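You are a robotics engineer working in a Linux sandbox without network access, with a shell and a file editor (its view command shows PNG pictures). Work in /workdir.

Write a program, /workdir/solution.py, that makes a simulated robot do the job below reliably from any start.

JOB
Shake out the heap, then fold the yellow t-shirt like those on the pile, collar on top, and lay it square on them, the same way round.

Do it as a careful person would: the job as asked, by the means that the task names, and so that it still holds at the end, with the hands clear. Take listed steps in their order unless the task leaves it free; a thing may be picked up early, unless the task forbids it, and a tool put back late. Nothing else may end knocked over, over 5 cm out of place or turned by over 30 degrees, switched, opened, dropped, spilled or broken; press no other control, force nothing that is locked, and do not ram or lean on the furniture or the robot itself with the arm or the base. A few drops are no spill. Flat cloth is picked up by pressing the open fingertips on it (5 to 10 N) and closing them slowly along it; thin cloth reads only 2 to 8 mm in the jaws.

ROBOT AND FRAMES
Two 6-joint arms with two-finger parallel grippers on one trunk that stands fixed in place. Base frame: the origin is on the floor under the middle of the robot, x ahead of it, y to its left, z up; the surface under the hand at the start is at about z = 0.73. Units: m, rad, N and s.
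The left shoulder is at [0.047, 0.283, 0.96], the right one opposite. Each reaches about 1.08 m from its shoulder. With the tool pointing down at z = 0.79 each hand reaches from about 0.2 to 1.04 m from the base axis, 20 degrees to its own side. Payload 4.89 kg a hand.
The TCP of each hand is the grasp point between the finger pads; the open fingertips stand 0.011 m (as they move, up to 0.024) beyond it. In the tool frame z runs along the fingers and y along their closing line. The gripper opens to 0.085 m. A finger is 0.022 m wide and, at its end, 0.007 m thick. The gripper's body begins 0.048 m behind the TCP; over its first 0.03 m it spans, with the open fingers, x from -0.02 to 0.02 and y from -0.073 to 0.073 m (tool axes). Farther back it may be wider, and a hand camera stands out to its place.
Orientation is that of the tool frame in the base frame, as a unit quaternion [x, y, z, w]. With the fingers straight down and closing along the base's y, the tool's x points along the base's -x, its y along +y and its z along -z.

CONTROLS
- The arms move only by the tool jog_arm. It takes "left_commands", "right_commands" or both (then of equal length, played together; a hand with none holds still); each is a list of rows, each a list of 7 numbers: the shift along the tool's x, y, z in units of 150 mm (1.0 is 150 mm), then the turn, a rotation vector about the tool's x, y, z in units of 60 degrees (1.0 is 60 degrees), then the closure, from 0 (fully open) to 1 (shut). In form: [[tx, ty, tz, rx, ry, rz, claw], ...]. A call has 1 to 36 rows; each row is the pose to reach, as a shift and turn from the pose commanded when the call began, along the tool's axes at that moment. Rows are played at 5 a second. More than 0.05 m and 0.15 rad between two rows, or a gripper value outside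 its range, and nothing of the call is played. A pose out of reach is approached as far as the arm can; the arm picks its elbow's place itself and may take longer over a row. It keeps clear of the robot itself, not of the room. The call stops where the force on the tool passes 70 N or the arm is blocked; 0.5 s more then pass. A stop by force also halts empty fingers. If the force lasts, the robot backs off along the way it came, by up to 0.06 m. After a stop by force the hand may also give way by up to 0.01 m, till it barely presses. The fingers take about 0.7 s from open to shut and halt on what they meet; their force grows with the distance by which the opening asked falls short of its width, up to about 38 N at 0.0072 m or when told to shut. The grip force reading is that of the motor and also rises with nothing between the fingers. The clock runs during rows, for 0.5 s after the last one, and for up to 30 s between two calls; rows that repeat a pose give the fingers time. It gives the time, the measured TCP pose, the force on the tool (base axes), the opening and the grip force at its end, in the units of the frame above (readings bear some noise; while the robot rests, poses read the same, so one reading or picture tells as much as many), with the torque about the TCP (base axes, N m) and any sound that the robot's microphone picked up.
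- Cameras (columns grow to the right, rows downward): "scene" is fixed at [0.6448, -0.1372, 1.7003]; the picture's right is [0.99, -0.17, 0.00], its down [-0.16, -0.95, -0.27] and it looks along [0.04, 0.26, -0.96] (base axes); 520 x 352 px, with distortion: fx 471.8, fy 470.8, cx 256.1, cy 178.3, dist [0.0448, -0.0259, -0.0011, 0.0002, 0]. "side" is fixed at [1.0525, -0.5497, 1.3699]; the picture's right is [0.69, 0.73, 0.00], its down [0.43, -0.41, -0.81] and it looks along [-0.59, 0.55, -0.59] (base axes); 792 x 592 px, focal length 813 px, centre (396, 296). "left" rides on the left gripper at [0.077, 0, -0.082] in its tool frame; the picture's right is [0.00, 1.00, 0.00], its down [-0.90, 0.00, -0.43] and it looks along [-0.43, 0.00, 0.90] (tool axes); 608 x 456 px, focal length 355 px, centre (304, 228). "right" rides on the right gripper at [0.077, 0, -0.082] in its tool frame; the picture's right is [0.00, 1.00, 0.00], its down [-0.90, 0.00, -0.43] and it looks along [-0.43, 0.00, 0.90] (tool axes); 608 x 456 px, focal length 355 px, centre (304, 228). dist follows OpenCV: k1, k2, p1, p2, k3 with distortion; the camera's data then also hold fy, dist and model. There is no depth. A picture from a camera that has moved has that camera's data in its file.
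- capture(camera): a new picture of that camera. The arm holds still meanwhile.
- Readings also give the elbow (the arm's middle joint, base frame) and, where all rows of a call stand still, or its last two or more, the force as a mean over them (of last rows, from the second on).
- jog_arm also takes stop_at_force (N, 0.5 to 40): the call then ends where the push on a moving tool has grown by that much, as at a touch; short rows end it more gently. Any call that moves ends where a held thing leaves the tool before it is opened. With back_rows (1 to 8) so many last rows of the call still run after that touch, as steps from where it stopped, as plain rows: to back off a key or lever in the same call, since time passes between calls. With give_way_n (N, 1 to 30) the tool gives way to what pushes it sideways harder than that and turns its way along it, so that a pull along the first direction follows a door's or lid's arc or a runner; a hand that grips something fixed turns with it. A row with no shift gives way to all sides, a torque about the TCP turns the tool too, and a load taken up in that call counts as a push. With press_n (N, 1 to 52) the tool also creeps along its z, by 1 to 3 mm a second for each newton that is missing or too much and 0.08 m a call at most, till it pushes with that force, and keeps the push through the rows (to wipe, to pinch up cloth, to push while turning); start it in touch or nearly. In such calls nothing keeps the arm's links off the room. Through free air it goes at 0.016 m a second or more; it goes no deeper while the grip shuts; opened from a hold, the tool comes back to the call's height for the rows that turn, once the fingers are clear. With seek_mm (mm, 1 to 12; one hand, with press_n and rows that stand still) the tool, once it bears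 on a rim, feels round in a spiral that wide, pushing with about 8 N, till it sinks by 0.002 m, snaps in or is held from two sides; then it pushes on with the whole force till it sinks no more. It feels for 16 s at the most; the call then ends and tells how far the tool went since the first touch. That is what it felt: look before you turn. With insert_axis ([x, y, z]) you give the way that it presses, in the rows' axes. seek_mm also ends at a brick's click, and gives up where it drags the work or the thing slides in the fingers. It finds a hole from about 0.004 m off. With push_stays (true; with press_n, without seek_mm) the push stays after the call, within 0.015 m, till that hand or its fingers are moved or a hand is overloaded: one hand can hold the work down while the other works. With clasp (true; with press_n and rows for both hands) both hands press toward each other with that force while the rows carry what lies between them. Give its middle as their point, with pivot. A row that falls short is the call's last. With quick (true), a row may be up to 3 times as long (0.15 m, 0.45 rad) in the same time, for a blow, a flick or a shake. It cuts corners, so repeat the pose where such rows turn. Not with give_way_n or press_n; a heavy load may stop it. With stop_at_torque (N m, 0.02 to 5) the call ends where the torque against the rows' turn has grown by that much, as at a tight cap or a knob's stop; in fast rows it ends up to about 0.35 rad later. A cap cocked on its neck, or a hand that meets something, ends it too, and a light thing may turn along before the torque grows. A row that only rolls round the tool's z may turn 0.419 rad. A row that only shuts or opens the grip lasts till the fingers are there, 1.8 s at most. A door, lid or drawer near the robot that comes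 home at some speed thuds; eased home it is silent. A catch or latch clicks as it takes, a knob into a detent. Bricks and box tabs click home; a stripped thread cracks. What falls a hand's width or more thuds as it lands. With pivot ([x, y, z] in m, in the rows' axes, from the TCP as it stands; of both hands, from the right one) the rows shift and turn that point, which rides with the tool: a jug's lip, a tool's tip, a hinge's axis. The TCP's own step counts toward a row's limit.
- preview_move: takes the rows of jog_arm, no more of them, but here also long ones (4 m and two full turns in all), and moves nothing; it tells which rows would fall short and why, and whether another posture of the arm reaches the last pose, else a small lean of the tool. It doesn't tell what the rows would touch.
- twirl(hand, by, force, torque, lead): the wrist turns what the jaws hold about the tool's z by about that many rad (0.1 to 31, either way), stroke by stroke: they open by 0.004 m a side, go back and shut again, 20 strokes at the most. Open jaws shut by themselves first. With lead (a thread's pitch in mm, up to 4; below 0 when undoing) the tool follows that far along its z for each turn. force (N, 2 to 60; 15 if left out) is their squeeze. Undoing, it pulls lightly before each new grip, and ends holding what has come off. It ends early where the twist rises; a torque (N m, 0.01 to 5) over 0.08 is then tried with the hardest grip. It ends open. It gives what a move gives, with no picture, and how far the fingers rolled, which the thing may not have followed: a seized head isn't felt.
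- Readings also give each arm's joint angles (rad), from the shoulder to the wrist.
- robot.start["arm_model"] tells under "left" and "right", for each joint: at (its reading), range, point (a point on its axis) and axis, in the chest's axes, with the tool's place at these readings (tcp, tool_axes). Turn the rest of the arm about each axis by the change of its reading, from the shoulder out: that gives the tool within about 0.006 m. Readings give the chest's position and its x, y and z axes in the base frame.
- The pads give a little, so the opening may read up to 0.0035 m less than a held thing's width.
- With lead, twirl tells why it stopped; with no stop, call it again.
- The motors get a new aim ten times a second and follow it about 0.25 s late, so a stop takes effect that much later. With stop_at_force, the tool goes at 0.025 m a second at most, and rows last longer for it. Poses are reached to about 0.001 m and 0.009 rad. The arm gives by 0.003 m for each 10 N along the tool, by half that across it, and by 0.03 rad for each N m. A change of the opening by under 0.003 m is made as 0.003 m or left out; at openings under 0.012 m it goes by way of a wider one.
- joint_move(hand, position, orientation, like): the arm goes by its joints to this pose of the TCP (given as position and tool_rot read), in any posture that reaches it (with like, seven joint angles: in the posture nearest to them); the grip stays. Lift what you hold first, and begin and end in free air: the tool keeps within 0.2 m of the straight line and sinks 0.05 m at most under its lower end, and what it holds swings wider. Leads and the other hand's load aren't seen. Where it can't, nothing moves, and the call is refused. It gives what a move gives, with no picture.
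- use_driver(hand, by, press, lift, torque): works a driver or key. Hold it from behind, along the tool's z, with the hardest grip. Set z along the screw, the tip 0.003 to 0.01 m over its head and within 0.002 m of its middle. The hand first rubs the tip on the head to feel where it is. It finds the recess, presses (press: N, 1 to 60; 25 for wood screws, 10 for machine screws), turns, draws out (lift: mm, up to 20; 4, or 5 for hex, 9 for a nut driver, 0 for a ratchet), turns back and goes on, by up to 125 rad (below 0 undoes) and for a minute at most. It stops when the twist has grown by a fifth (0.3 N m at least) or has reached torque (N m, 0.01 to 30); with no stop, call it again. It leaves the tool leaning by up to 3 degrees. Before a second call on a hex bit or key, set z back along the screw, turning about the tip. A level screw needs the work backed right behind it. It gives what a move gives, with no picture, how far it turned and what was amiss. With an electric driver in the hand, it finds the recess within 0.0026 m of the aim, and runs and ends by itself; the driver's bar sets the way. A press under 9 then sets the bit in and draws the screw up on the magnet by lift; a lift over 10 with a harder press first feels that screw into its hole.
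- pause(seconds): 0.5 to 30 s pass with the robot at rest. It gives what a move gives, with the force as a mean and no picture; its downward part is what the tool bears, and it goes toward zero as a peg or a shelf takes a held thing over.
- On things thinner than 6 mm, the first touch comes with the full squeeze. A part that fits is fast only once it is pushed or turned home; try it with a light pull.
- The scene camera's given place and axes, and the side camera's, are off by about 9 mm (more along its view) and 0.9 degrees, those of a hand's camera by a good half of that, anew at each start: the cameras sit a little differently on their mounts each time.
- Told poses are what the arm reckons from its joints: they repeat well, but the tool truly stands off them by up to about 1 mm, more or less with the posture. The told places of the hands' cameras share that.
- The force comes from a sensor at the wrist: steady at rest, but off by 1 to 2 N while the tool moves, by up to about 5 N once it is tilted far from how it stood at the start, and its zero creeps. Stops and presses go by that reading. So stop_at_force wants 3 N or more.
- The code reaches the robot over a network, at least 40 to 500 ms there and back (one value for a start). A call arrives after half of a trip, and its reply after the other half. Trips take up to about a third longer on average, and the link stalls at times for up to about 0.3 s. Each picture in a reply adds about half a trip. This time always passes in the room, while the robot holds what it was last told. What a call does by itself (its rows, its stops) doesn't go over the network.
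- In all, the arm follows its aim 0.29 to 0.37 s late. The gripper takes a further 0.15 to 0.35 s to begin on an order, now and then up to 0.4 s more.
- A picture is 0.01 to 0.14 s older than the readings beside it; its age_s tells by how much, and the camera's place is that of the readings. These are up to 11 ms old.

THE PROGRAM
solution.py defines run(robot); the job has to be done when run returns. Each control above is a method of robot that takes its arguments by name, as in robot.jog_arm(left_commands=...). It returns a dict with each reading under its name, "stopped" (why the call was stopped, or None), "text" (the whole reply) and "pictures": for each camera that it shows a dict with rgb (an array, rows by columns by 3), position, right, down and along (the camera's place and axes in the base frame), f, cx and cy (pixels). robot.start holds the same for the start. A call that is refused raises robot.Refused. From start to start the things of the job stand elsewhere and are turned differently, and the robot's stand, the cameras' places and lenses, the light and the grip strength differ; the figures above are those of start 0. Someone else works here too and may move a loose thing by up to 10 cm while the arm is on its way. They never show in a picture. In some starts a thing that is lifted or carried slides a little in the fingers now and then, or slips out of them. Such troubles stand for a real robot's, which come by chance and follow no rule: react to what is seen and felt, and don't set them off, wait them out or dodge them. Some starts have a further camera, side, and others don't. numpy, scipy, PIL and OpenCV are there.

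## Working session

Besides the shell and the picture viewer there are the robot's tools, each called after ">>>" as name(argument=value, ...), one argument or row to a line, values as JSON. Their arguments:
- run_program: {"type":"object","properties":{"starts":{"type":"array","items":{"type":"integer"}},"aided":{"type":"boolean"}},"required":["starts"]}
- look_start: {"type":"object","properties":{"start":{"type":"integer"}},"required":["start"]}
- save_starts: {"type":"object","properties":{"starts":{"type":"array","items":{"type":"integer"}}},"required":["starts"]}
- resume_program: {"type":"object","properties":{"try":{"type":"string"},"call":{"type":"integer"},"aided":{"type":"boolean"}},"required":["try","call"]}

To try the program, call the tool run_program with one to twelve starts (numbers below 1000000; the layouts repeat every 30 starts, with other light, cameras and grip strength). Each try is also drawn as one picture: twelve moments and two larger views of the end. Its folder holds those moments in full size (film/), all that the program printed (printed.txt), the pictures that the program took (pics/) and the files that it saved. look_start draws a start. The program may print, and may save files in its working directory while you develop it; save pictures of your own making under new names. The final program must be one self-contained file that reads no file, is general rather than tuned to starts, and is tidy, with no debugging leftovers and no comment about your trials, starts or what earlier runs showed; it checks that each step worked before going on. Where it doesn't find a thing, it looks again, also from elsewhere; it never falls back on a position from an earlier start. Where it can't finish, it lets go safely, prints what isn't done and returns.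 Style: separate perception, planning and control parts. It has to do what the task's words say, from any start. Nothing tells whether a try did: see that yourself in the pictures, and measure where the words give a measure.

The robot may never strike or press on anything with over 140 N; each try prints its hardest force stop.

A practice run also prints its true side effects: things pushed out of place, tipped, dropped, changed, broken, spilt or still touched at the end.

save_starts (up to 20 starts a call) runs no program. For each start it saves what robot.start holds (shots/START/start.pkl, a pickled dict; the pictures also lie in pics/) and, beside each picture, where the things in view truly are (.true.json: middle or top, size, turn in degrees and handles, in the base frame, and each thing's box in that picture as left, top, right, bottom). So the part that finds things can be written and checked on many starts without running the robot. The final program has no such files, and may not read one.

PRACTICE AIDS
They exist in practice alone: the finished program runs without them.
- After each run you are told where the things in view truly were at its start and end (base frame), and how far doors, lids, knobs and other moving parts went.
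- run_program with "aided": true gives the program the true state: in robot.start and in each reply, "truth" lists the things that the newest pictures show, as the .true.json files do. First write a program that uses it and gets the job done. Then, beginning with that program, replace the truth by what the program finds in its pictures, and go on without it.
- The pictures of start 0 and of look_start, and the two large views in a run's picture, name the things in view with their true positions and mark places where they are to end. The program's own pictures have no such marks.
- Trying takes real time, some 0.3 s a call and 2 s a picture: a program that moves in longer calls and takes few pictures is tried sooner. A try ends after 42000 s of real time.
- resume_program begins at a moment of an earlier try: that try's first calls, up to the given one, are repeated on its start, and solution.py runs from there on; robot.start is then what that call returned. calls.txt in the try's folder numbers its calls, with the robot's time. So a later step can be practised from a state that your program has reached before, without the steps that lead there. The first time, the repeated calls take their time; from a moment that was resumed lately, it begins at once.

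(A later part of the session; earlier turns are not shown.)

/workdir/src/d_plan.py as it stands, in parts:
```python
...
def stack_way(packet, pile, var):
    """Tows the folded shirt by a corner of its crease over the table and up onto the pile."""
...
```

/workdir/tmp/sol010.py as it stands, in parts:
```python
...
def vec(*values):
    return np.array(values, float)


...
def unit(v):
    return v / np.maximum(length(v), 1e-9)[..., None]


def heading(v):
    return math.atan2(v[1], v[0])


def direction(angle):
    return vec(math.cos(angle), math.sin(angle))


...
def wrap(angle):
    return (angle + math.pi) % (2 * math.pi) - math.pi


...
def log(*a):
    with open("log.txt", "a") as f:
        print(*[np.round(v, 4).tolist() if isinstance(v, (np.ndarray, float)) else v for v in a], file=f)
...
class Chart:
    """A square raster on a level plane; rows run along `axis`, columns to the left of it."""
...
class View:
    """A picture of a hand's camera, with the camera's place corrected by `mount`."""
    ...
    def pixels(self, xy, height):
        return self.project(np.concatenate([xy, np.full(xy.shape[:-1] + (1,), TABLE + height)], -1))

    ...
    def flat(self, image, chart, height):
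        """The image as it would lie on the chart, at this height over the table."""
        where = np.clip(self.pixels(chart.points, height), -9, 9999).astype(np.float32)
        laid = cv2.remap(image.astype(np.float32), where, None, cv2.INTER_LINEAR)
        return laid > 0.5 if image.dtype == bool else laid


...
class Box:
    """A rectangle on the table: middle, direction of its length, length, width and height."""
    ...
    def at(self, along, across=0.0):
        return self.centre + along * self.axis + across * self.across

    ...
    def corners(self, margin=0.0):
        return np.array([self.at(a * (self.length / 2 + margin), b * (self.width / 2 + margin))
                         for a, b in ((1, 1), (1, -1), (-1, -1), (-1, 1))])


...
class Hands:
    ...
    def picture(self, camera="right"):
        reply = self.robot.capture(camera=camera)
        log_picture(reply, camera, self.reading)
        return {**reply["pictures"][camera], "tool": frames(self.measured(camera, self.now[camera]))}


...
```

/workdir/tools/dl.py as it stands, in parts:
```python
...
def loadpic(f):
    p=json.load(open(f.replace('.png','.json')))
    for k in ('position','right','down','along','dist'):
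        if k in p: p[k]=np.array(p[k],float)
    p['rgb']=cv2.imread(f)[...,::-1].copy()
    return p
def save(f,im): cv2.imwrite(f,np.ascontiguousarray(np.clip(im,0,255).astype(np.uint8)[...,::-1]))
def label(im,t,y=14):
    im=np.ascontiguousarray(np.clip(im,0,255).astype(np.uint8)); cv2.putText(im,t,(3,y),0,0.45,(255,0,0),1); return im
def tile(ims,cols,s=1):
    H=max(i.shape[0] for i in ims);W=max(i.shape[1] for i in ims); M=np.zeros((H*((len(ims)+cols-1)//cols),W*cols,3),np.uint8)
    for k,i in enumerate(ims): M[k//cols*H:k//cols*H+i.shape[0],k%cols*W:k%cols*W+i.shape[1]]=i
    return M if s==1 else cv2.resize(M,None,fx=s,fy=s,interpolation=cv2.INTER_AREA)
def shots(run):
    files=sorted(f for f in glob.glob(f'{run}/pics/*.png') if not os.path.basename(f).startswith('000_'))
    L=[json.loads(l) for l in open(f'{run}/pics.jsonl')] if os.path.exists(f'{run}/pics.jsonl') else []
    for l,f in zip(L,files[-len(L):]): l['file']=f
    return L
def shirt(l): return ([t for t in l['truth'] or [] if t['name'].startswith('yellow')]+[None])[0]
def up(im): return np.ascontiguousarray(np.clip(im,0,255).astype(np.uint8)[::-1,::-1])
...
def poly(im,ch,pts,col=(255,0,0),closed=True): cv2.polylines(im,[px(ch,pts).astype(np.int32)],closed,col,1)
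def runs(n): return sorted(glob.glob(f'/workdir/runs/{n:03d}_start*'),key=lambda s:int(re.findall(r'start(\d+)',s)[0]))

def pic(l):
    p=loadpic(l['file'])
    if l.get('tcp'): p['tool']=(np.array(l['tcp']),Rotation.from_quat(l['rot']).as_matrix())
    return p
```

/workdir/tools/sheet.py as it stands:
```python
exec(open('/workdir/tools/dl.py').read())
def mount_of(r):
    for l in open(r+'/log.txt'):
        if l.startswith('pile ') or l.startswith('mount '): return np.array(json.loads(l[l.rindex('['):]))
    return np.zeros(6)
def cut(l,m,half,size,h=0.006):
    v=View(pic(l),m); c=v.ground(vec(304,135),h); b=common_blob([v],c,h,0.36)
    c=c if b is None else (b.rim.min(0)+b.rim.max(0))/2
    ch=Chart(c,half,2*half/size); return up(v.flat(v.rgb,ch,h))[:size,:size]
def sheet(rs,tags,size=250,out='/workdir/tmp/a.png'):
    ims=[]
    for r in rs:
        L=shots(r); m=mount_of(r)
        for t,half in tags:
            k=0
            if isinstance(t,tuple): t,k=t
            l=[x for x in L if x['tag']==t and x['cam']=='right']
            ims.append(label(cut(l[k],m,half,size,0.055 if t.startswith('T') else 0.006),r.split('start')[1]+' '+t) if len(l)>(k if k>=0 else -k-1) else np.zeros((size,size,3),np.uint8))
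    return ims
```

```bash
cd /workdir
cat > tools/fin.py <<'E'
exec(open('/workdir/tools/sheet.py').read())
def pile_of(r):
    l=[l for l in open(r+'/log.txt') if l.startswith('pile ')][-1]
    c=json.loads(l[l.index('['):l.index(']')+1]); t=l[l.index(']')+1:].split()
    return Box(vec(*c),direction(float(t[0])),(float(t[1]),float(t[2])),float(t[3]))
def final(r,size=330,k=-3,tag='T'):
    L=[x for x in shots(r) if x['tag']==tag and x['cam']=='right']
    if len(L)<abs(k): return np.zeros((size,size,3),np.uint8)
    P=pile_of(r); v=View(pic(L[k]),mount_of(r)); ch=Chart(P.centre,0.17,0.34/size,P.axis)
    im=up(v.flat(v.rgb,ch,0.058))[:size,:size].copy()
    B=Box(P.at(0.003),P.axis,(0.224,0.182))
    poly(im,ch,B.corners(),(255,0,0)); poly(im,ch,B.corners(0.025),(0,0,255))
    return label(im,r.split('start')[1]+' top %.3f'%shirt(L[k])['top_z'] if shirt(L[k]) else r.split('start')[1])
E
cat > tmp/v.py <<'E'
exec(open('/workdir/tools/fin.py').read())
import sys
rs=runs(13)
for n,part in enumerate((rs[:6],rs[6:])):
    ims=[]
    for r in part:
        ims+=sheet([r],[('S2',0.26),('F2',0.24),(('X',-1),0.16)],330)+[final(r)]
    save('/workdir/tmp/%s.png'%'ab'[n],tile(ims,4))
E
python3 tmp/v.py; for r in runs/013*; do echo $r $(grep -h "^strip\|^packet\|EMPTY" $r/log.txt | sed 's/\[.*\]//' | tr '\n' ' '); grep -h "out of reach\|stopped\|blocked" $r/log.txt | cut -c1-30,150-420; done
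```

```text
runs/013_start0 strip -1.7454 0.4249 0.1643 0.9262 packet 1.3998 0.2017 0.1708 0.9075
runs/013_start1 strip -1.8501 0.4125 0.1772 0.9133 packet 1.234 0.2185 0.1909 0.9029
runs/013_start11 strip -1.591 0.4261 0.1602 0.9298 packet 1.6161 0.1919 0.1679 0.8843
runs/013_start14 strip -1.661 0.3939 0.1927 0.8872 packet 1.6995 0.19 0.2085 0.8117
runs/013_start16 strip -1.8877 0.4186 0.1684 0.9078 packet 1.2452 0.1982 0.1789 0.8873
#54 t=163.8 T 29 rows 23s l[0.0, 0.0, -0.0] o0.0488 right hand out of reach, approached as far as the arm can: row 8 (row 8: joint 3 at its end (1 is at the shoulder); short by 0.005 m and 0.07 rad)
#55 t=165.6 T 22 rows 7s l[0.5 0.0, -0.0] o0.0848 right hand out of reach, approached as far as the arm can: row 2 (row 2: joint 3 at its end (1 is at the shoulder); short by 0.005 m and 0.07 rad)
runs/013_start18 strip -1.9293 0.4067 0.1675 0.8862 EMPTY packet 1.1914 0.1873 0.2171 0.8098
runs/013_start19 strip -1.7683 0.4181 0.1678 0.913 packet 1.3041 0.2137 0.1751 0.9322
runs/013_start2 strip -1.6857 0.4162 0.1706 0.8902 packet 1.4346 0.2154 0.1721 0.9145
runs/013_start23 strip -1.5669 0.4218 0.1683 0.93 packet 1.6036 0.2009 0.1724 0.8985
runs/013_start4 strip -1.5411 0.4214 0.1713 0.9037 packet 1.6523 0.2072 0.1864 0.9073
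runs/013_start6 strip -1.8279 0.4108 0.1768 0.9308 packet 1.3212 0.2118 0.1898 0.9202
runs/013_start9 strip -1.7887 0.4191 0.1829 0.8646 packet 1.3774 0.203 0.1924 0.9119
```

View /workdir/tmp/a.png

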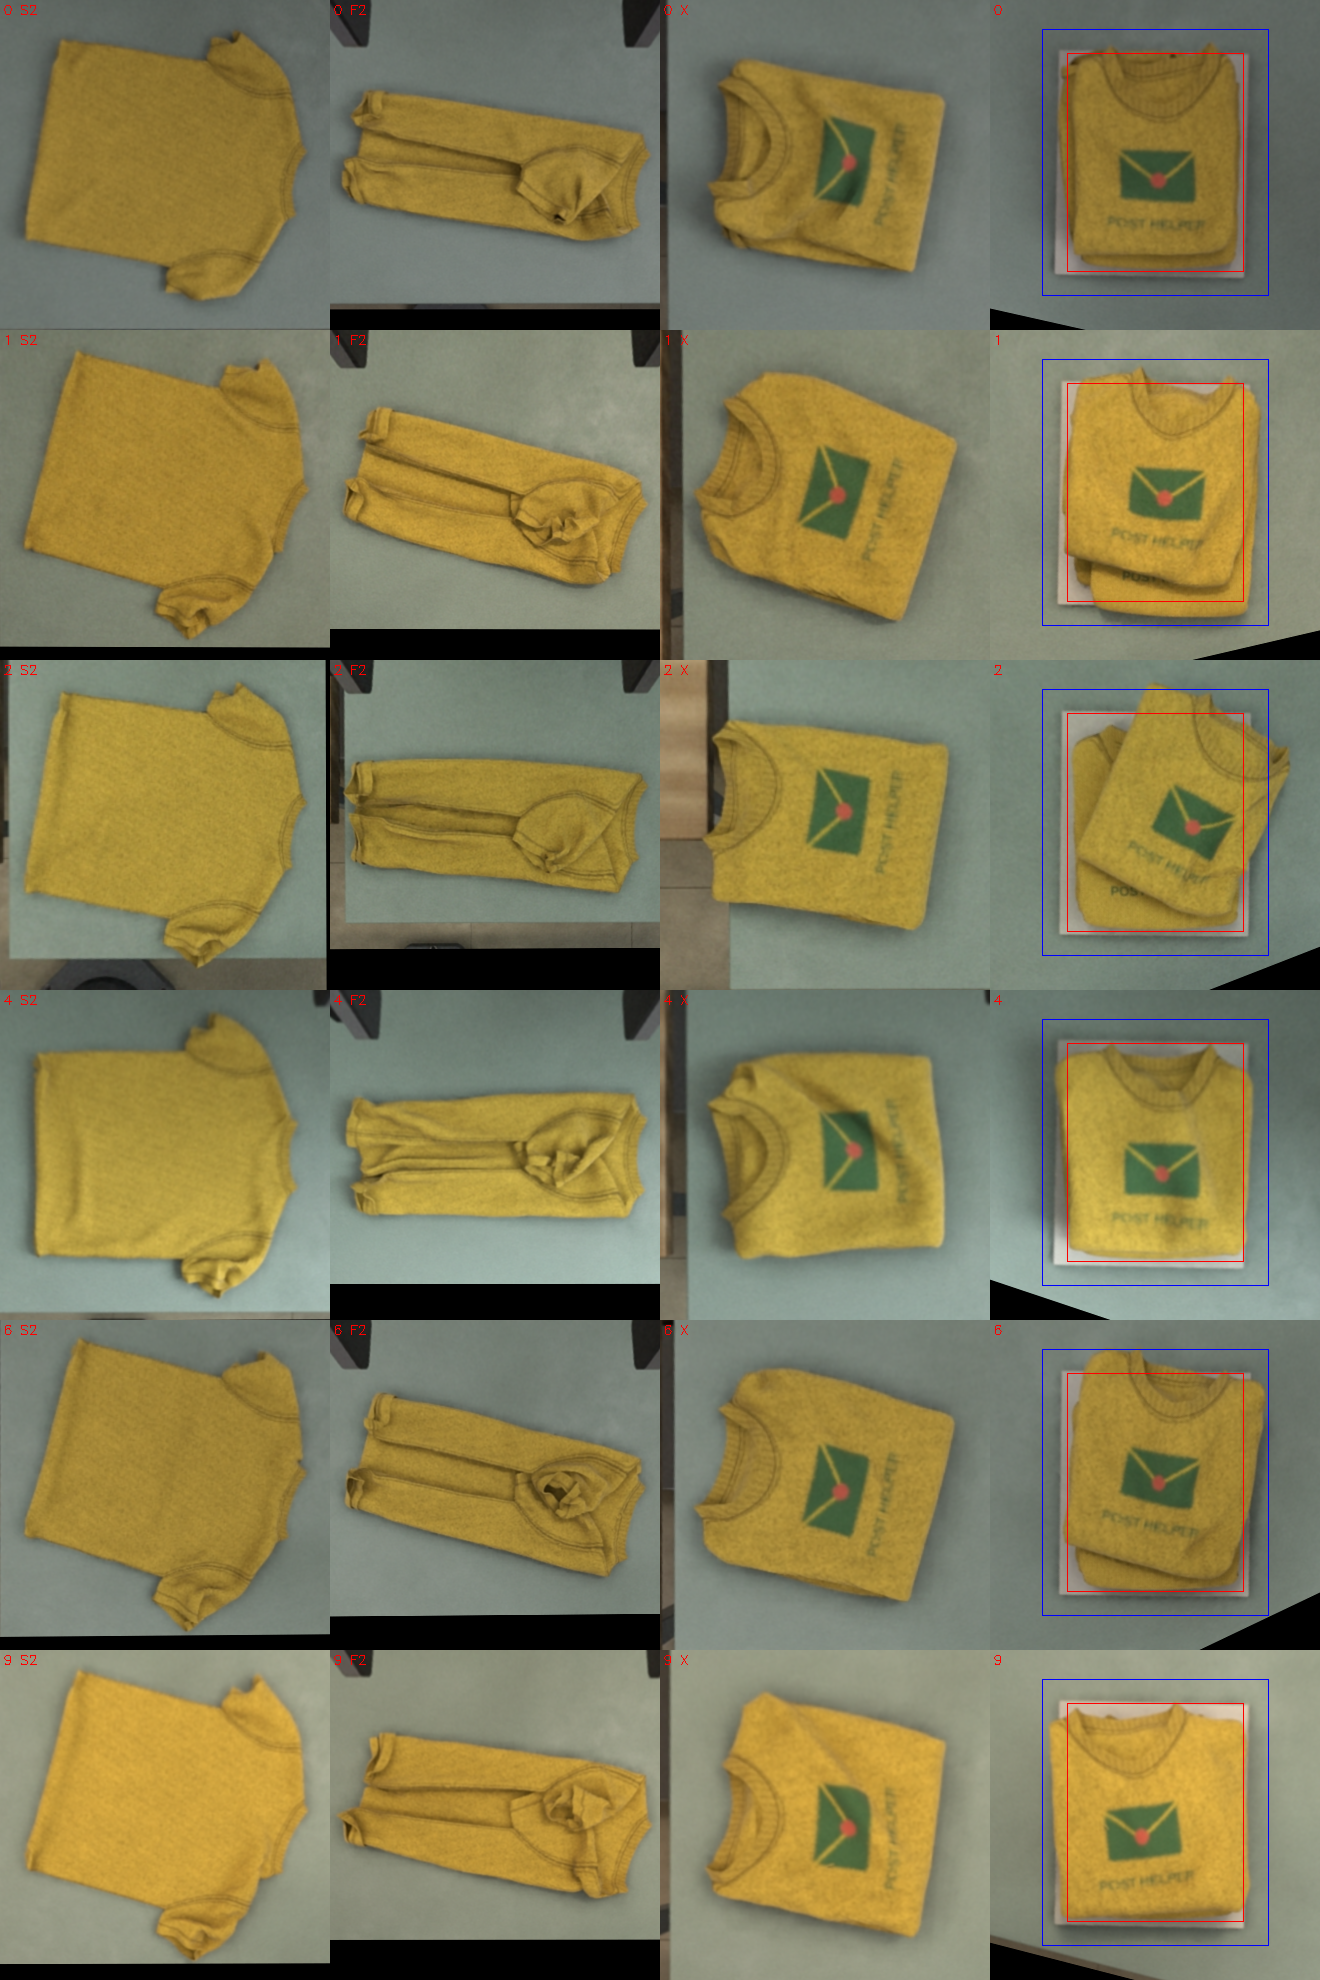

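View /workdir/tmp/b.png

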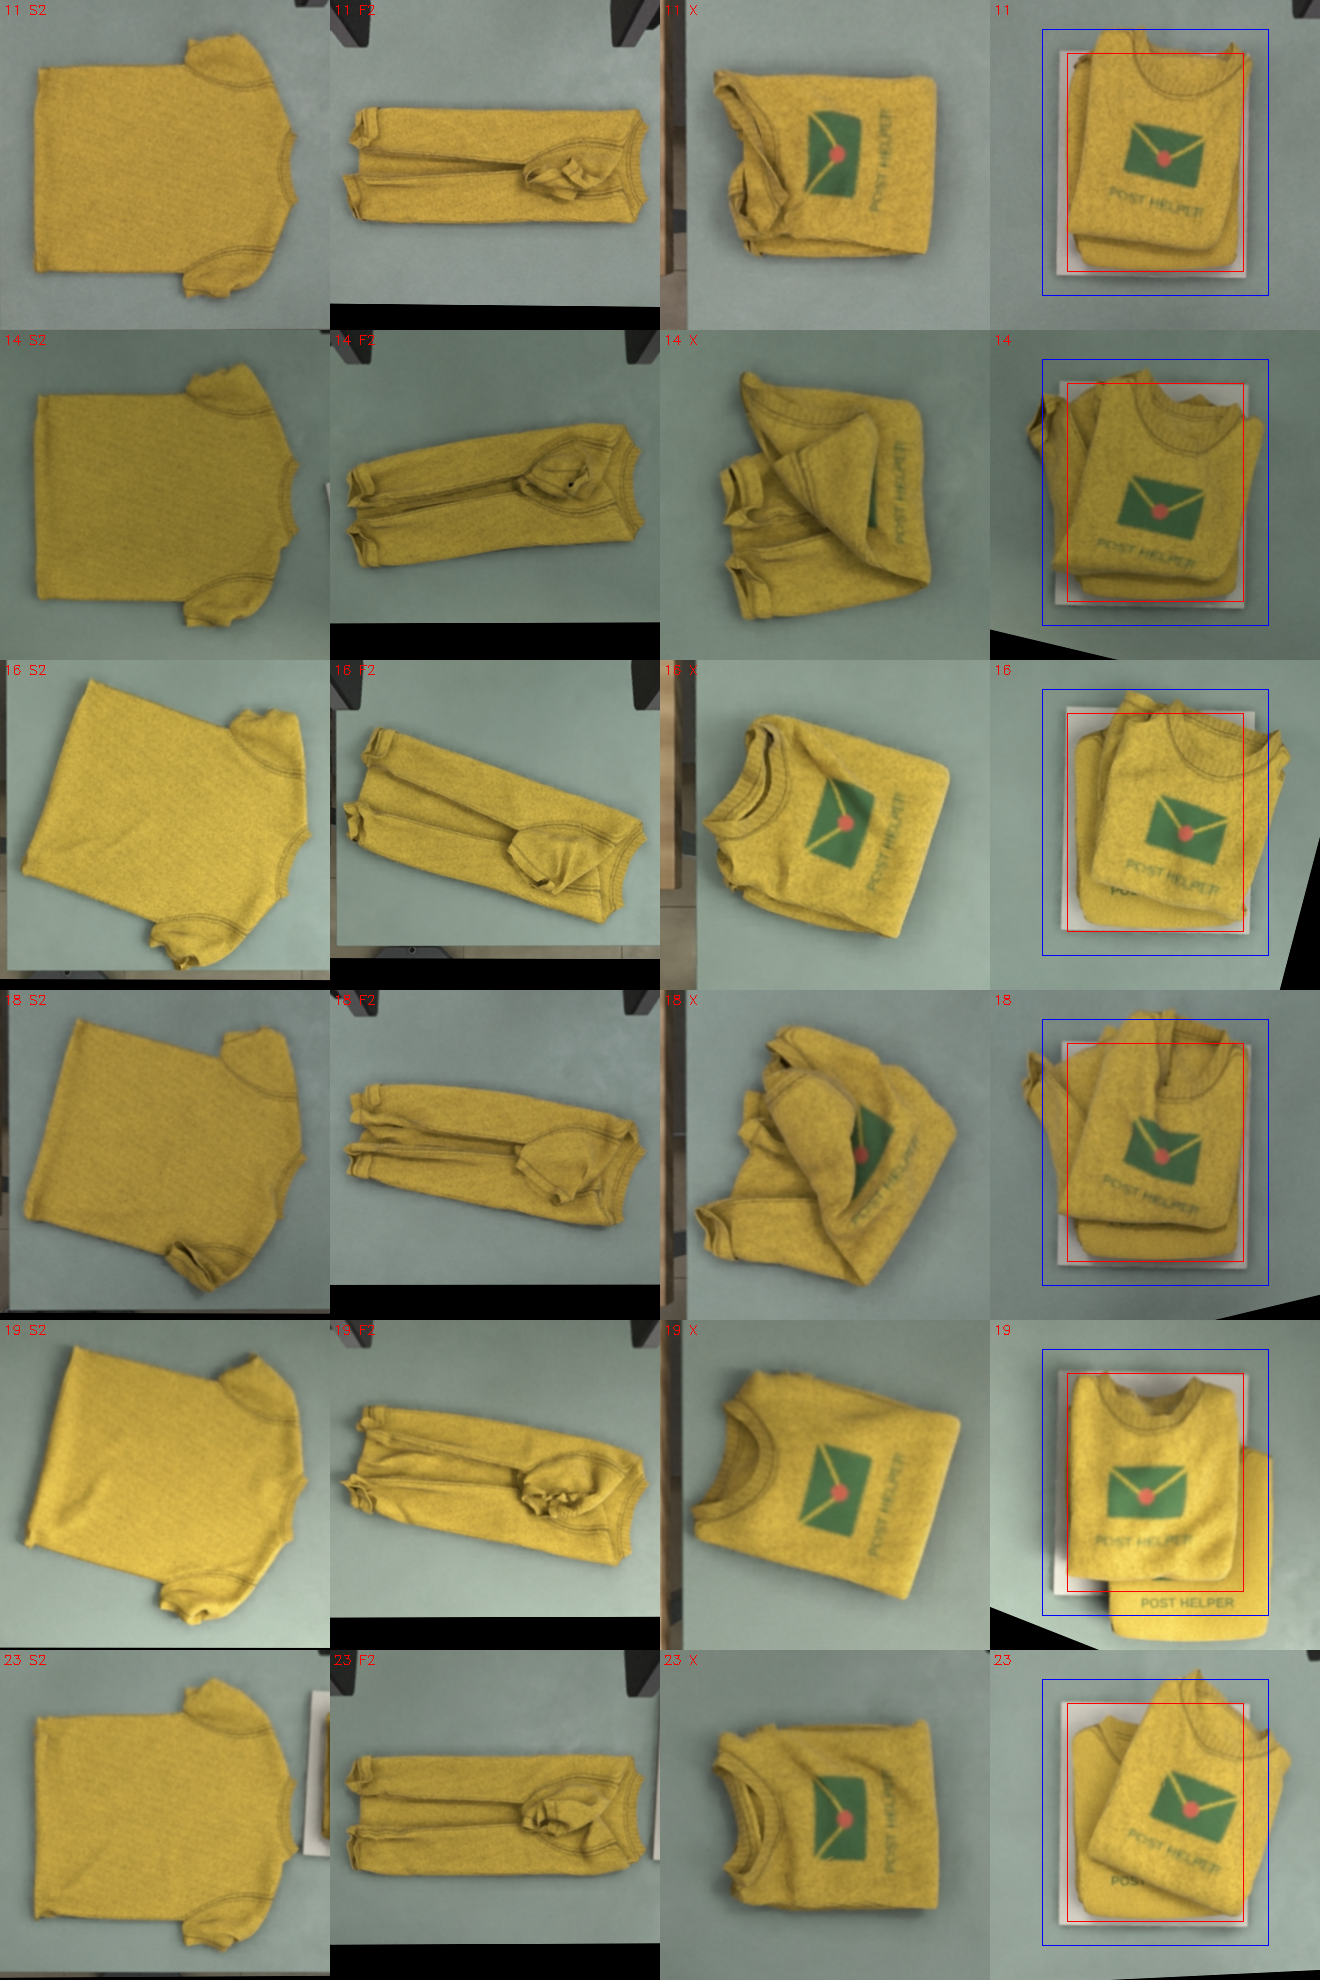

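```bash
cd /workdir; for s in 14 18 0 2 11; do echo == $s; grep " X \|EMPTY" runs/013_start$s/log.txt | grep -v PIC | cut -c1-230; done; for s in 1 19 9 0; do echo == $s; grep " T " runs/013_start$s/log.txt | grep -v PIC | sed -n 2,5p | cut -c1-200; done; grep " T " runs/013_start16/log.txt | grep -v PIC | cut -c1-250
cat > tmp/v.py <<'E'
exec(open('/workdir/tools/fin.py').read())
ims=[]
for s in (14,18,2):
    L=shots(f'/workdir/runs/013_start{s}')
    ims+=[label(loadpic(l['file'])['rgb'],str(s)+l['tag']) for l in [x for x in L if x['tag']=='X'][:2]]
for s in (2,4,23):
    L=shots(f'/workdir/runs/013_start{s}')
    ims+=[label(loadpic(l['file'])['rgb'],str(s)+l['tag']) for l in [x for x in L if x['tag']=='T'][:2]]
save('/workdir/tmp/a.png',tile(ims,4,0.65))
E
python3 tmp/v.py
```

```text
== 14
#40 t=120.8 X 13 rows 20s l[0.493, -0.103, 0.074, -0.091, 0.304, -0.0] f[-1.0, 0.0, 0.0] o0.0339 r[0.634, -0.284, 0.075, -0.095, -0.302, -0.0] f[-0.0, 0.0, -0.0] o0.0351
#41 t=127.9 X 6 rows 466s r[0.635, -0.283, 0.003, -0.092, -0.298, 0.004] f[-2.0, 0.0, 10.0] o0.0031 l[0.494, -0.102, 0.003, -0.089, 0.307, 0.004] f[-1.0, 2.0, 8.0] o0.0055
#43 t=132.9 X 16 rows 454s r[0.666, 0.071, 0.012, -0.095, 0.15, -0.698] f[-2.0, -2.0, -1.0] o0.0027 l[0.495, -0.082, 0.012, -0.086, 0.3, -0.696] f[-1.0, -0.0, 1.0] o0.0035
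#45 t=135.5 X 4 rows 159s r[0.676, 0.089, 0.094, -0.094, 0.297, -0.7] f[-1.0, -2.0, -1.0] o0.0215 l[0.488, -0.062, 0.094, -0.087, 0.446, -0.7] f[-2.0, -1.0, 0.0] o0.0222
#46 t=140.6 X 21 rows 20s l[0.501, 0.523, 0.279, -0.6, 0.106, -0.005] f[-1.0, -1.0, 0.0] o0.0484 r[0.595, 0.024, 0.326, 0.002, -0.148, 0.002] f[-0.0, -0.0, -0.0] o0.0850
== 18
#40 t=122.2 X 17 rows 17s l[0.46, -0.382, 0.074, -0.76, 0.304, 0.003] f[0.0, 1.0, -0.0] o0.0280 r[0.545, -0.516, 0.075, 0.042, -0.301, 0.002] f[-0.0, 1.0, -0.0] o0.0280
#41 t=129.2 X 6 rows 535s r[0.545, -0.515, 0.003, 0.044, -0.301, 0.003] f[-0.0, 4.0, 8.0] o0.0025 l[0.461, -0.382, 0.003, -0.757, 0.303, -0.001] f[2.0, 1.0, 5.0] o0.0000
EMPTY ['left']
#42 t=135.8 X 4 rows 476s l[0.461, -0.381, 0.002, -0.765, 0.304, 0.003] f[2.0, 2.0, 7.0] o0.0000
#44 t=140.8 X 16 rows 379s r[0.683, -0.148, 0.012, -0.753, -0.305, -0.696] f[0.0, -2.0, -1.0] o0.0020 l[0.531, -0.193, 0.011, 0.038, 0.296, -0.699] f[0.0, 1.0, 0.0] o0.0000
#46 t=143.7 X 8 rows 282s r[0.717, -0.111, 0.088, -0.757, -0.299, -0.211] f[0.0, -0.0, -1.0] o0.0220 l[0.529, -0.142, 0.087, 0.04, 0.301, -0.207] f[-1.0, 1.0, 0.0] o0.0220
#47 t=146.7 X 11 rows 20s l[0.5, 0.3, 0.28, -0.6, 0.102, -0.004] f[0.0, 0.0, -1.0] o0.0500 r[0.607, -0.2, 0.326, -0.004, -0.152, 0.004] f[-0.0, -0.0, -0.0] o0.0853
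== 0
#40 t=131.9 X 16 rows 19s l[0.504, -0.328, 0.074, -0.174, 0.3, 0.0] f[-1.0, 0.0, -0.0] o0.0341 r[0.628, -0.373, 0.075, -0.176, -0.3, -0.002] f[0.0, -1.0, 0.0] o0.0351
#41 t=139.3 X 6 rows 441s r[0.629, -0.372, 0.004, -0.175, -0.29, 0.005] f[1.0, 1.0, 12.0] o0.0044 l[0.505, -0.329, 0.004, -0.173, 0.307, -0.004] f[-1.0, 1.0, 7.0] o0.0039
#43 t=144.3 X 16 rows 418s r[0.691, -0.012, 0.012, -0.172, -0.001, -0.699] f[1.0, 0.0, 0.0] o0.0023 l[0.561, -0.01, 0.012, -0.174, 0.597, -0.698] f[1.0, -1.0, -0.0] o0.0021
#45 t=147.4 X 4 rows 198s r[0.703, 0.004, 0.094, -0.176, 0.15, -0.698] f[1.0, 1.0, -1.0] o0.0224 l[0.556, 0.009, 0.093, -0.176, 0.6, -0.699] f[1.0, -1.0, -1.0] o0.0221
#46 t=150.8 X 11 rows 84s l[0.5, 0.446, 0.28, -0.602, 0.101, -0.002] f[-0.0, -1.0, -1.0] o0.0504 r[0.631, -0.053, 0.326, -0.002, -0.15, -0.002] f[1.0, 0.0, 0.0] o0.0853
== 2
#40 t=116.0 X 17 rows 16s l[0.513, -0.404, 0.075, -0.11, 0.442, 0.002] f[2.0, 0.0, -0.0] o0.0347 r[0.646, -0.436, 0.075, -0.119, -0.302, -0.002] f[0.0, -0.0, -1.0] o0.0357
#41 t=122.8 X 6 rows 445s r[0.647, -0.435, 0.004, -0.115, -0.292, 0.001] f[0.0, 1.0, 9.0] o0.0031 l[0.514, -0.405, 0.004, -0.117, 0.453, -0.002] f[2.0, 1.0, 6.0] o0.0068
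#43 t=127.0 X 16 rows 342s r[0.69, -0.053, 0.012, -0.118, -0.145, -0.697] f[1.0, -0.0, -1.0] o0.0031 l[0.554, -0.054, 0.012, -0.116, 0.453, -0.701] f[2.0, 1.0, -0.0] o0.0025
#45 t=129.9 X 8 rows 209s r[0.696, -0.004, 0.088, -0.116, -0.147, -0.208] f[0.0, 0.0, -2.0] o0.0220 l[0.56, -0.004, 0.088, -0.112, 0.448, -0.209] f[2.0, 1.0, -1.0] o0.0223
#46 t=132.8 X 11 rows 45s l[0.499, 0.389, 0.28, -0.6, 0.107, -0.0] f[1.0, 0.0, -0.0] o0.0505 r[0.627, -0.111, 0.326, -0.004, -0.148, -0.0] f[-0.0, -0.0, -0.0] o0.0849
== 11
#40 t=116.4 X 16 rows 17s l[0.586, -0.3, 0.074, -0.023, 0.448, -0.001] f[-1.0, -1.0, 0.0] o0.0353 r[0.709, -0.312, 0.075, -0.02, -0.299, 0.001] f[0.0, -1.0, -0.0] o0.0356
#41 t=123.3 X 6 rows 485s r[0.711, -0.312, 0.004, -0.02, -0.295, -0.001] f[1.0, 1.0, 10.0] o0.0076 l[0.587, -0.301, 0.004, -0.021, 0.456, -0.001] f[0.0, 0.0, 9.0] o0.0040
#43 t=128.4 X 16 rows 495s r[0.718, 0.068, 0.012, -0.017, 0.147, -0.699] f[0.0, 1.0, 0.0] o0.0032 l[0.593, 0.062, 0.011, -0.015, 0.746, -0.698] f[0.0, -2.0, 2.0] o0.0036
#45 t=130.7 X 5 rows 179s r[0.726, 0.086, 0.093, -0.019, 0.298, -0.701] f[0.0, 1.0, -1.0] o0.0220 l[0.584, 0.08, 0.093, -0.015, 0.744, -0.7] f[-1.0, -2.0, 2.0] o0.0216
#46 t=134.3 X 11 rows 53s l[0.5, 0.508, 0.28, -0.6, 0.104, 0.003] f[-0.0, -0.0, 0.0] o0.0508 r[0.665, 0.008, 0.326, -0.0, -0.15, 0.002] f[1.0, -0.0, -1.0] o0.0853
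== 1
#49 t=136.4 T 6 rows 269s r[0.667, -0.168, 0.009, 0.364, 0.004, 0.009] f[-2.0, 3.0, 15.0] o0.0059
#51 t=144.6 T 36 rows 874s r[0.459, -0.709, 0.068, -0.994, 0.001, 0.284] f[1.0, -0.0, 1.0] o0.0048
#52 t=145.7 T 2 rows 123s r[0.432, -0.706, 0.056, -1.093, 0.006, 0.106] f[5.0, 0.0, 6.0] o0.0048
#54 t=149.1 T 5 rows 244s r[0.426, -0.708, 0.158, -1.093, 0.0, 0.103] f[0.0, -0.0, -0.0] o0.0348
== 19
#49 t=153.5 T 6 rows 460s r[0.644, -0.164, 0.01, 0.401, 0.004, 0.007] f[-2.0, 4.0, 16.0] o0.0076
#51 t=160.6 T 27 rows 650s r[0.421, -0.719, 0.056, -0.527, 0.001, 0.11] f[3.0, 3.0, 7.0] o0.0072
#53 t=164.7 T 5 rows 214s r[0.418, -0.723, 0.158, -0.527, 0.001, 0.104] f[0.0, -0.0, -0.0] o0.0348
#54 t=167.0 T 6 rows 9s l[0.501, 0.3, 0.279, -0.6, 0.1, 0.002] f[-0.0, 0.0, 0.0] o0.0504 r[0.473, -0.64, 0.365, 0.0, -0.15, 0.0] f[0.0, -0.0, -1.0] o0.0853
== 9
#49 t=150.7 T 6 rows 268s r[0.683, -0.181, 0.005, -1.012, -0.151, 0.003] f[-2.0, -1.0, 10.0] o0.0036
#51 t=157.5 T 27 rows 576s r[0.411, -0.785, 0.054, -2.134, -0.597, -0.002] f[1.0, 1.0, -1.0] o0.0033
#53 t=160.1 T 5 rows 165s r[0.4, -0.802, 0.154, -2.133, -0.594, -0.001] f[0.0, -0.0, -2.0] o0.0353
#54 t=164.5 T 17 rows 16s l[0.5, 0.299, 0.279, -0.598, 0.103, 0.0] f[-1.0, 0.0, 1.0] o0.0505 r[0.481, -0.685, 0.365, 0.002, -0.146, -0.002] f[-0.0, -0.0, -0.0] o0.0851
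== 0
#49 t=161.4 T 6 rows 758s r[0.669, -0.164, 0.01, 0.514, 0.008, 0.006] f[-2.0, 3.0, 15.0] o0.0081
#51 t=170.4 T 36 rows 737s r[0.629, -0.827, 0.054, -0.666, -0.0, 0.604] f[0.0, 1.0, 0.0] o0.0068
#53 t=173.7 T 5 rows 132s r[0.613, -0.847, 0.151, -0.668, -0.0, 0.602] f[0.0, 1.0, -0.0] o0.0348
#54 t=176.3 T 7 rows 5s l[0.5, 0.3, 0.28, -0.602, 0.098, 0.003] f[-1.0, -0.0, -1.0] o0.0504 r[0.688, -0.76, 0.365, -0.0, -0.15, 0.002] f[1.0, -1.0, -0.0] o0.0853
#48 t=143.8 T 9 rows 7s l[0.501, 0.322, 0.28, -0.597, 0.097, -0.002] f[-0.0, -0.0, -0.0] o0.0508 r[0.651, -0.302, 0.077, -1.168, -0.154, -0.003] f[1.0, 0.0, 0.0] o0.0600
#49 t=150.8 T 6 rows 480s r[0.652, -0.302, 0.005, -1.168, -0.145, -0.002] f[-2.0, -0.0, 7.0] o0.0068
#51 t=159.1 T 36 rows 788s r[0.63, -0.977, 0.054, -2.158, -0.453, 0.0] f[0.0, -1.0, -2.0] o0.0064
#53 t=161.5 T 5 rows 185s r[0.618, -0.994, 0.153, -2.158, -0.453, 0.0] f[-0.0, -1.0, -2.0] o0.0356
#54 t=163.8 T 29 rows 23s l[0.501, 0.316, 0.28, -0.597, 0.097, -0.002] f[0.0, -0.0, -0.0] o0.0508 r[0.638, -0.966, 0.217, -1.196, -0.367, 0.006] f[0.0, 0.0, -0.0] o0.0488 right hand out of reach, approached as far as the arm can: row 8 (row 8: joint 
#55 t=165.6 T 22 rows 7s l[0.501, 0.314, 0.28, -0.597, 0.097, -0.002] f[0.0, -1.0, 0.0] o0.0508 r[0.639, -0.959, 0.227, -1.012, -0.345, 0.004] f[0.0, 0.0, -0.0] o0.0848 right hand out of reach, approached as far as the arm can: row 2 (row 2: joint 3 
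#56 t=170.4 T 20 rows 19s l[0.5, 0.3, 0.28, -0.608, 0.101, 0.005] f[0.0, 0.0, 0.0] o0.0508 r[0.693, -0.876, 0.365, 1.572, -0.15, 0.003] f[0.0, 0.0, 0.0] o0.0848
#58 t=173.9 T 13 rows 14s l[0.5, 0.3, 0.28, -0.608, 0.101, 0.005] f[0.0, 0.0, -0.0] o0.0508 r[0.54, -0.883, 0.247, 0.003, 0.448, 0.005] f[-0.0, -1.0, -2.0] o0.0848
#60 t=177.6 T 13 rows 15s l[0.5, 0.3, 0.28, -0.606, 0.101, 0.004] f[0.0, -0.0, -0.0] o0.0508 r[0.693, -0.752, 0.202, -1.568, 0.499, -0.005] f[1.0, 0.0, -0.0] o0.0848
```

View /workdir/tmp/a.png

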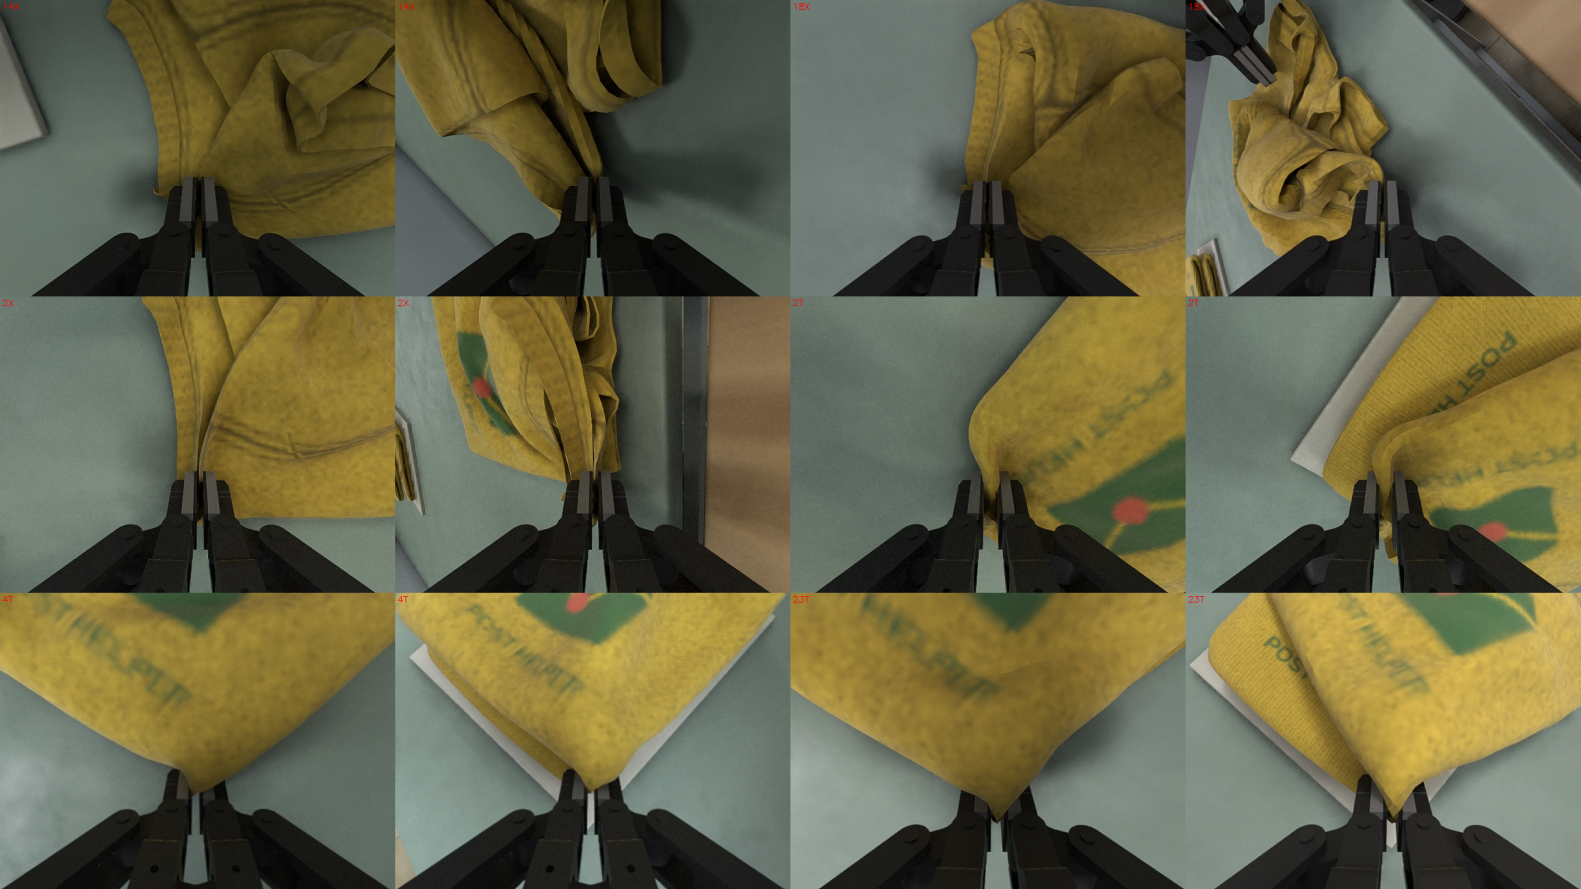

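```bash
cd /workdir; cat > tmp/fit.py <<'E'
exec(open('/workdir/tools/fin.py').read())
import ast
def box_of(r,name):
    l=[l for l in open(r+'/log.txt') if l.startswith(name+' ')][-1]
    c=json.loads(l[l.index('['):l.index(']')+1]); t=l[l.index(']')+1:].split()
    return Box(vec(*c),direction(float(t[0])),(float(t[1]),float(t[2])))
obs={0:0,1:-5,2:-23,4:-1,6:-10,9:4,11:-7,14:-8,16:-13,18:-12,19:0,23:-22}
ims=[]
for r in runs(13):
    s=int(r.split('start')[1]); var=ast.literal_eval(open(r+'/log.txt').readline()[8:])
    P=pile_of(r); K=box_of(r,'packet'); w=np.array(stack_way(K,P,var)[0])[5:-3]
    pts=np.concatenate([np.linspace(a,b,10,endpoint=False) for a,b in zip(w[:-1,:2],w[1:,:2])])
    d0=unit(K.centre-pts[0]); off=wrap(heading(d0)-heading(K.axis)); out=[]
    for L in (0.08,0.12,0.15,0.19,0.25):
        a=pts[0]+L*d0
        for p in pts: a=p+L*unit(a-p)
        out.append(round(math.degrees(wrap(heading(a-pts[-1])-off-heading(P.axis)))))
    print(s,obs[s],out,var['lift'],var['lateral'],round(math.degrees(heading(P.axis))))
    ch=Chart((0.7,-0.45),0.6,0.0035); im=np.full((343,343,3),255,np.uint8)
    poly(im,ch,P.corners()); poly(im,ch,K.corners(),(0,150,0)); poly(im,ch,w[:,:2],(0,0,255),False); ims.append(label(im,'%d: %d'%(s,obs[s])))
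save('/workdir/tmp/a.png',tile(ims,4))
E
python3 tmp/fit.py
```

```text
0 0 [-19, -12, -6, 1, 9] 0.02 0 13
1 -5 [-24, -15, -8, 1, 12] 0.02 0 -13
2 -23 [-33, -22, -13, 1, 19] 0.05 0 -21
4 -1 [-9, -6, -3, 0, 6] 0.09 1 19
6 -10 [-25, -16, -9, 1, 13] 0.09 0 -25
9 4 [-6, -4, -2, 0, 4] 0.005 1 15
11 -7 [-24, -15, -8, 1, 12] 0.05 0 1
14 -8 [-9, -6, -4, 0, 7] 0.09 0 13
16 -13 [-17, -11, -6, 0, 8] 0.02 1 15
18 -12 [-25, -15, -8, 1, 13] 0.05 0 -14
19 0 [-7, -5, -3, 0, 5] 0.005 0 22
23 -22 [-31, -19, -10, 1, 16] 0.05 1 -3
```

View /workdir/tmp/a.png

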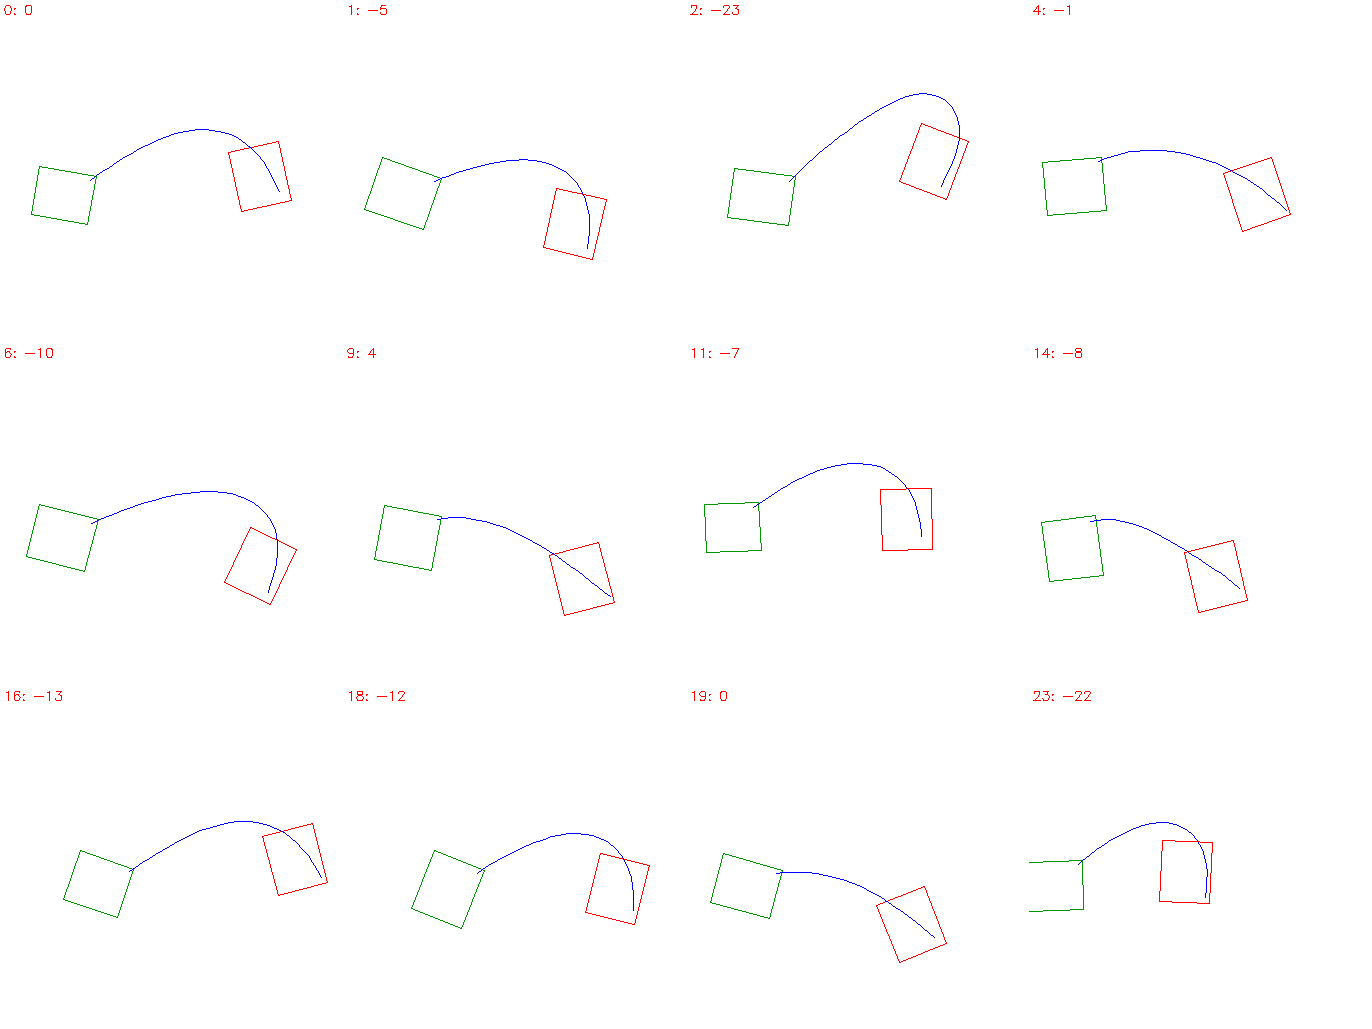

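```bash
cd /workdir; cat > tmp/v.py <<'E'
exec(open('/workdir/tools/fin.py').read())
ims=[]
for s in (0,2,4,9,16,23):
    r=f'/workdir/runs/013_start{s}'; L=shots(r); P=pile_of(r)
    for l in L[-2:]:
        v=View(pic(l),mount_of(r)); c=v.pixels(P.centre,0.05).astype(int)
        x=int(np.clip(c[0]-200,0,208)); y=int(np.clip(c[1]-160,0,136))
        ims.append(label(v.picture['rgb'][y:y+320,x:x+400],str(s)))
save('/workdir/tmp/a.png',tile(ims,4))
E
python3 tmp/v.py
```

```text
(no output)
```

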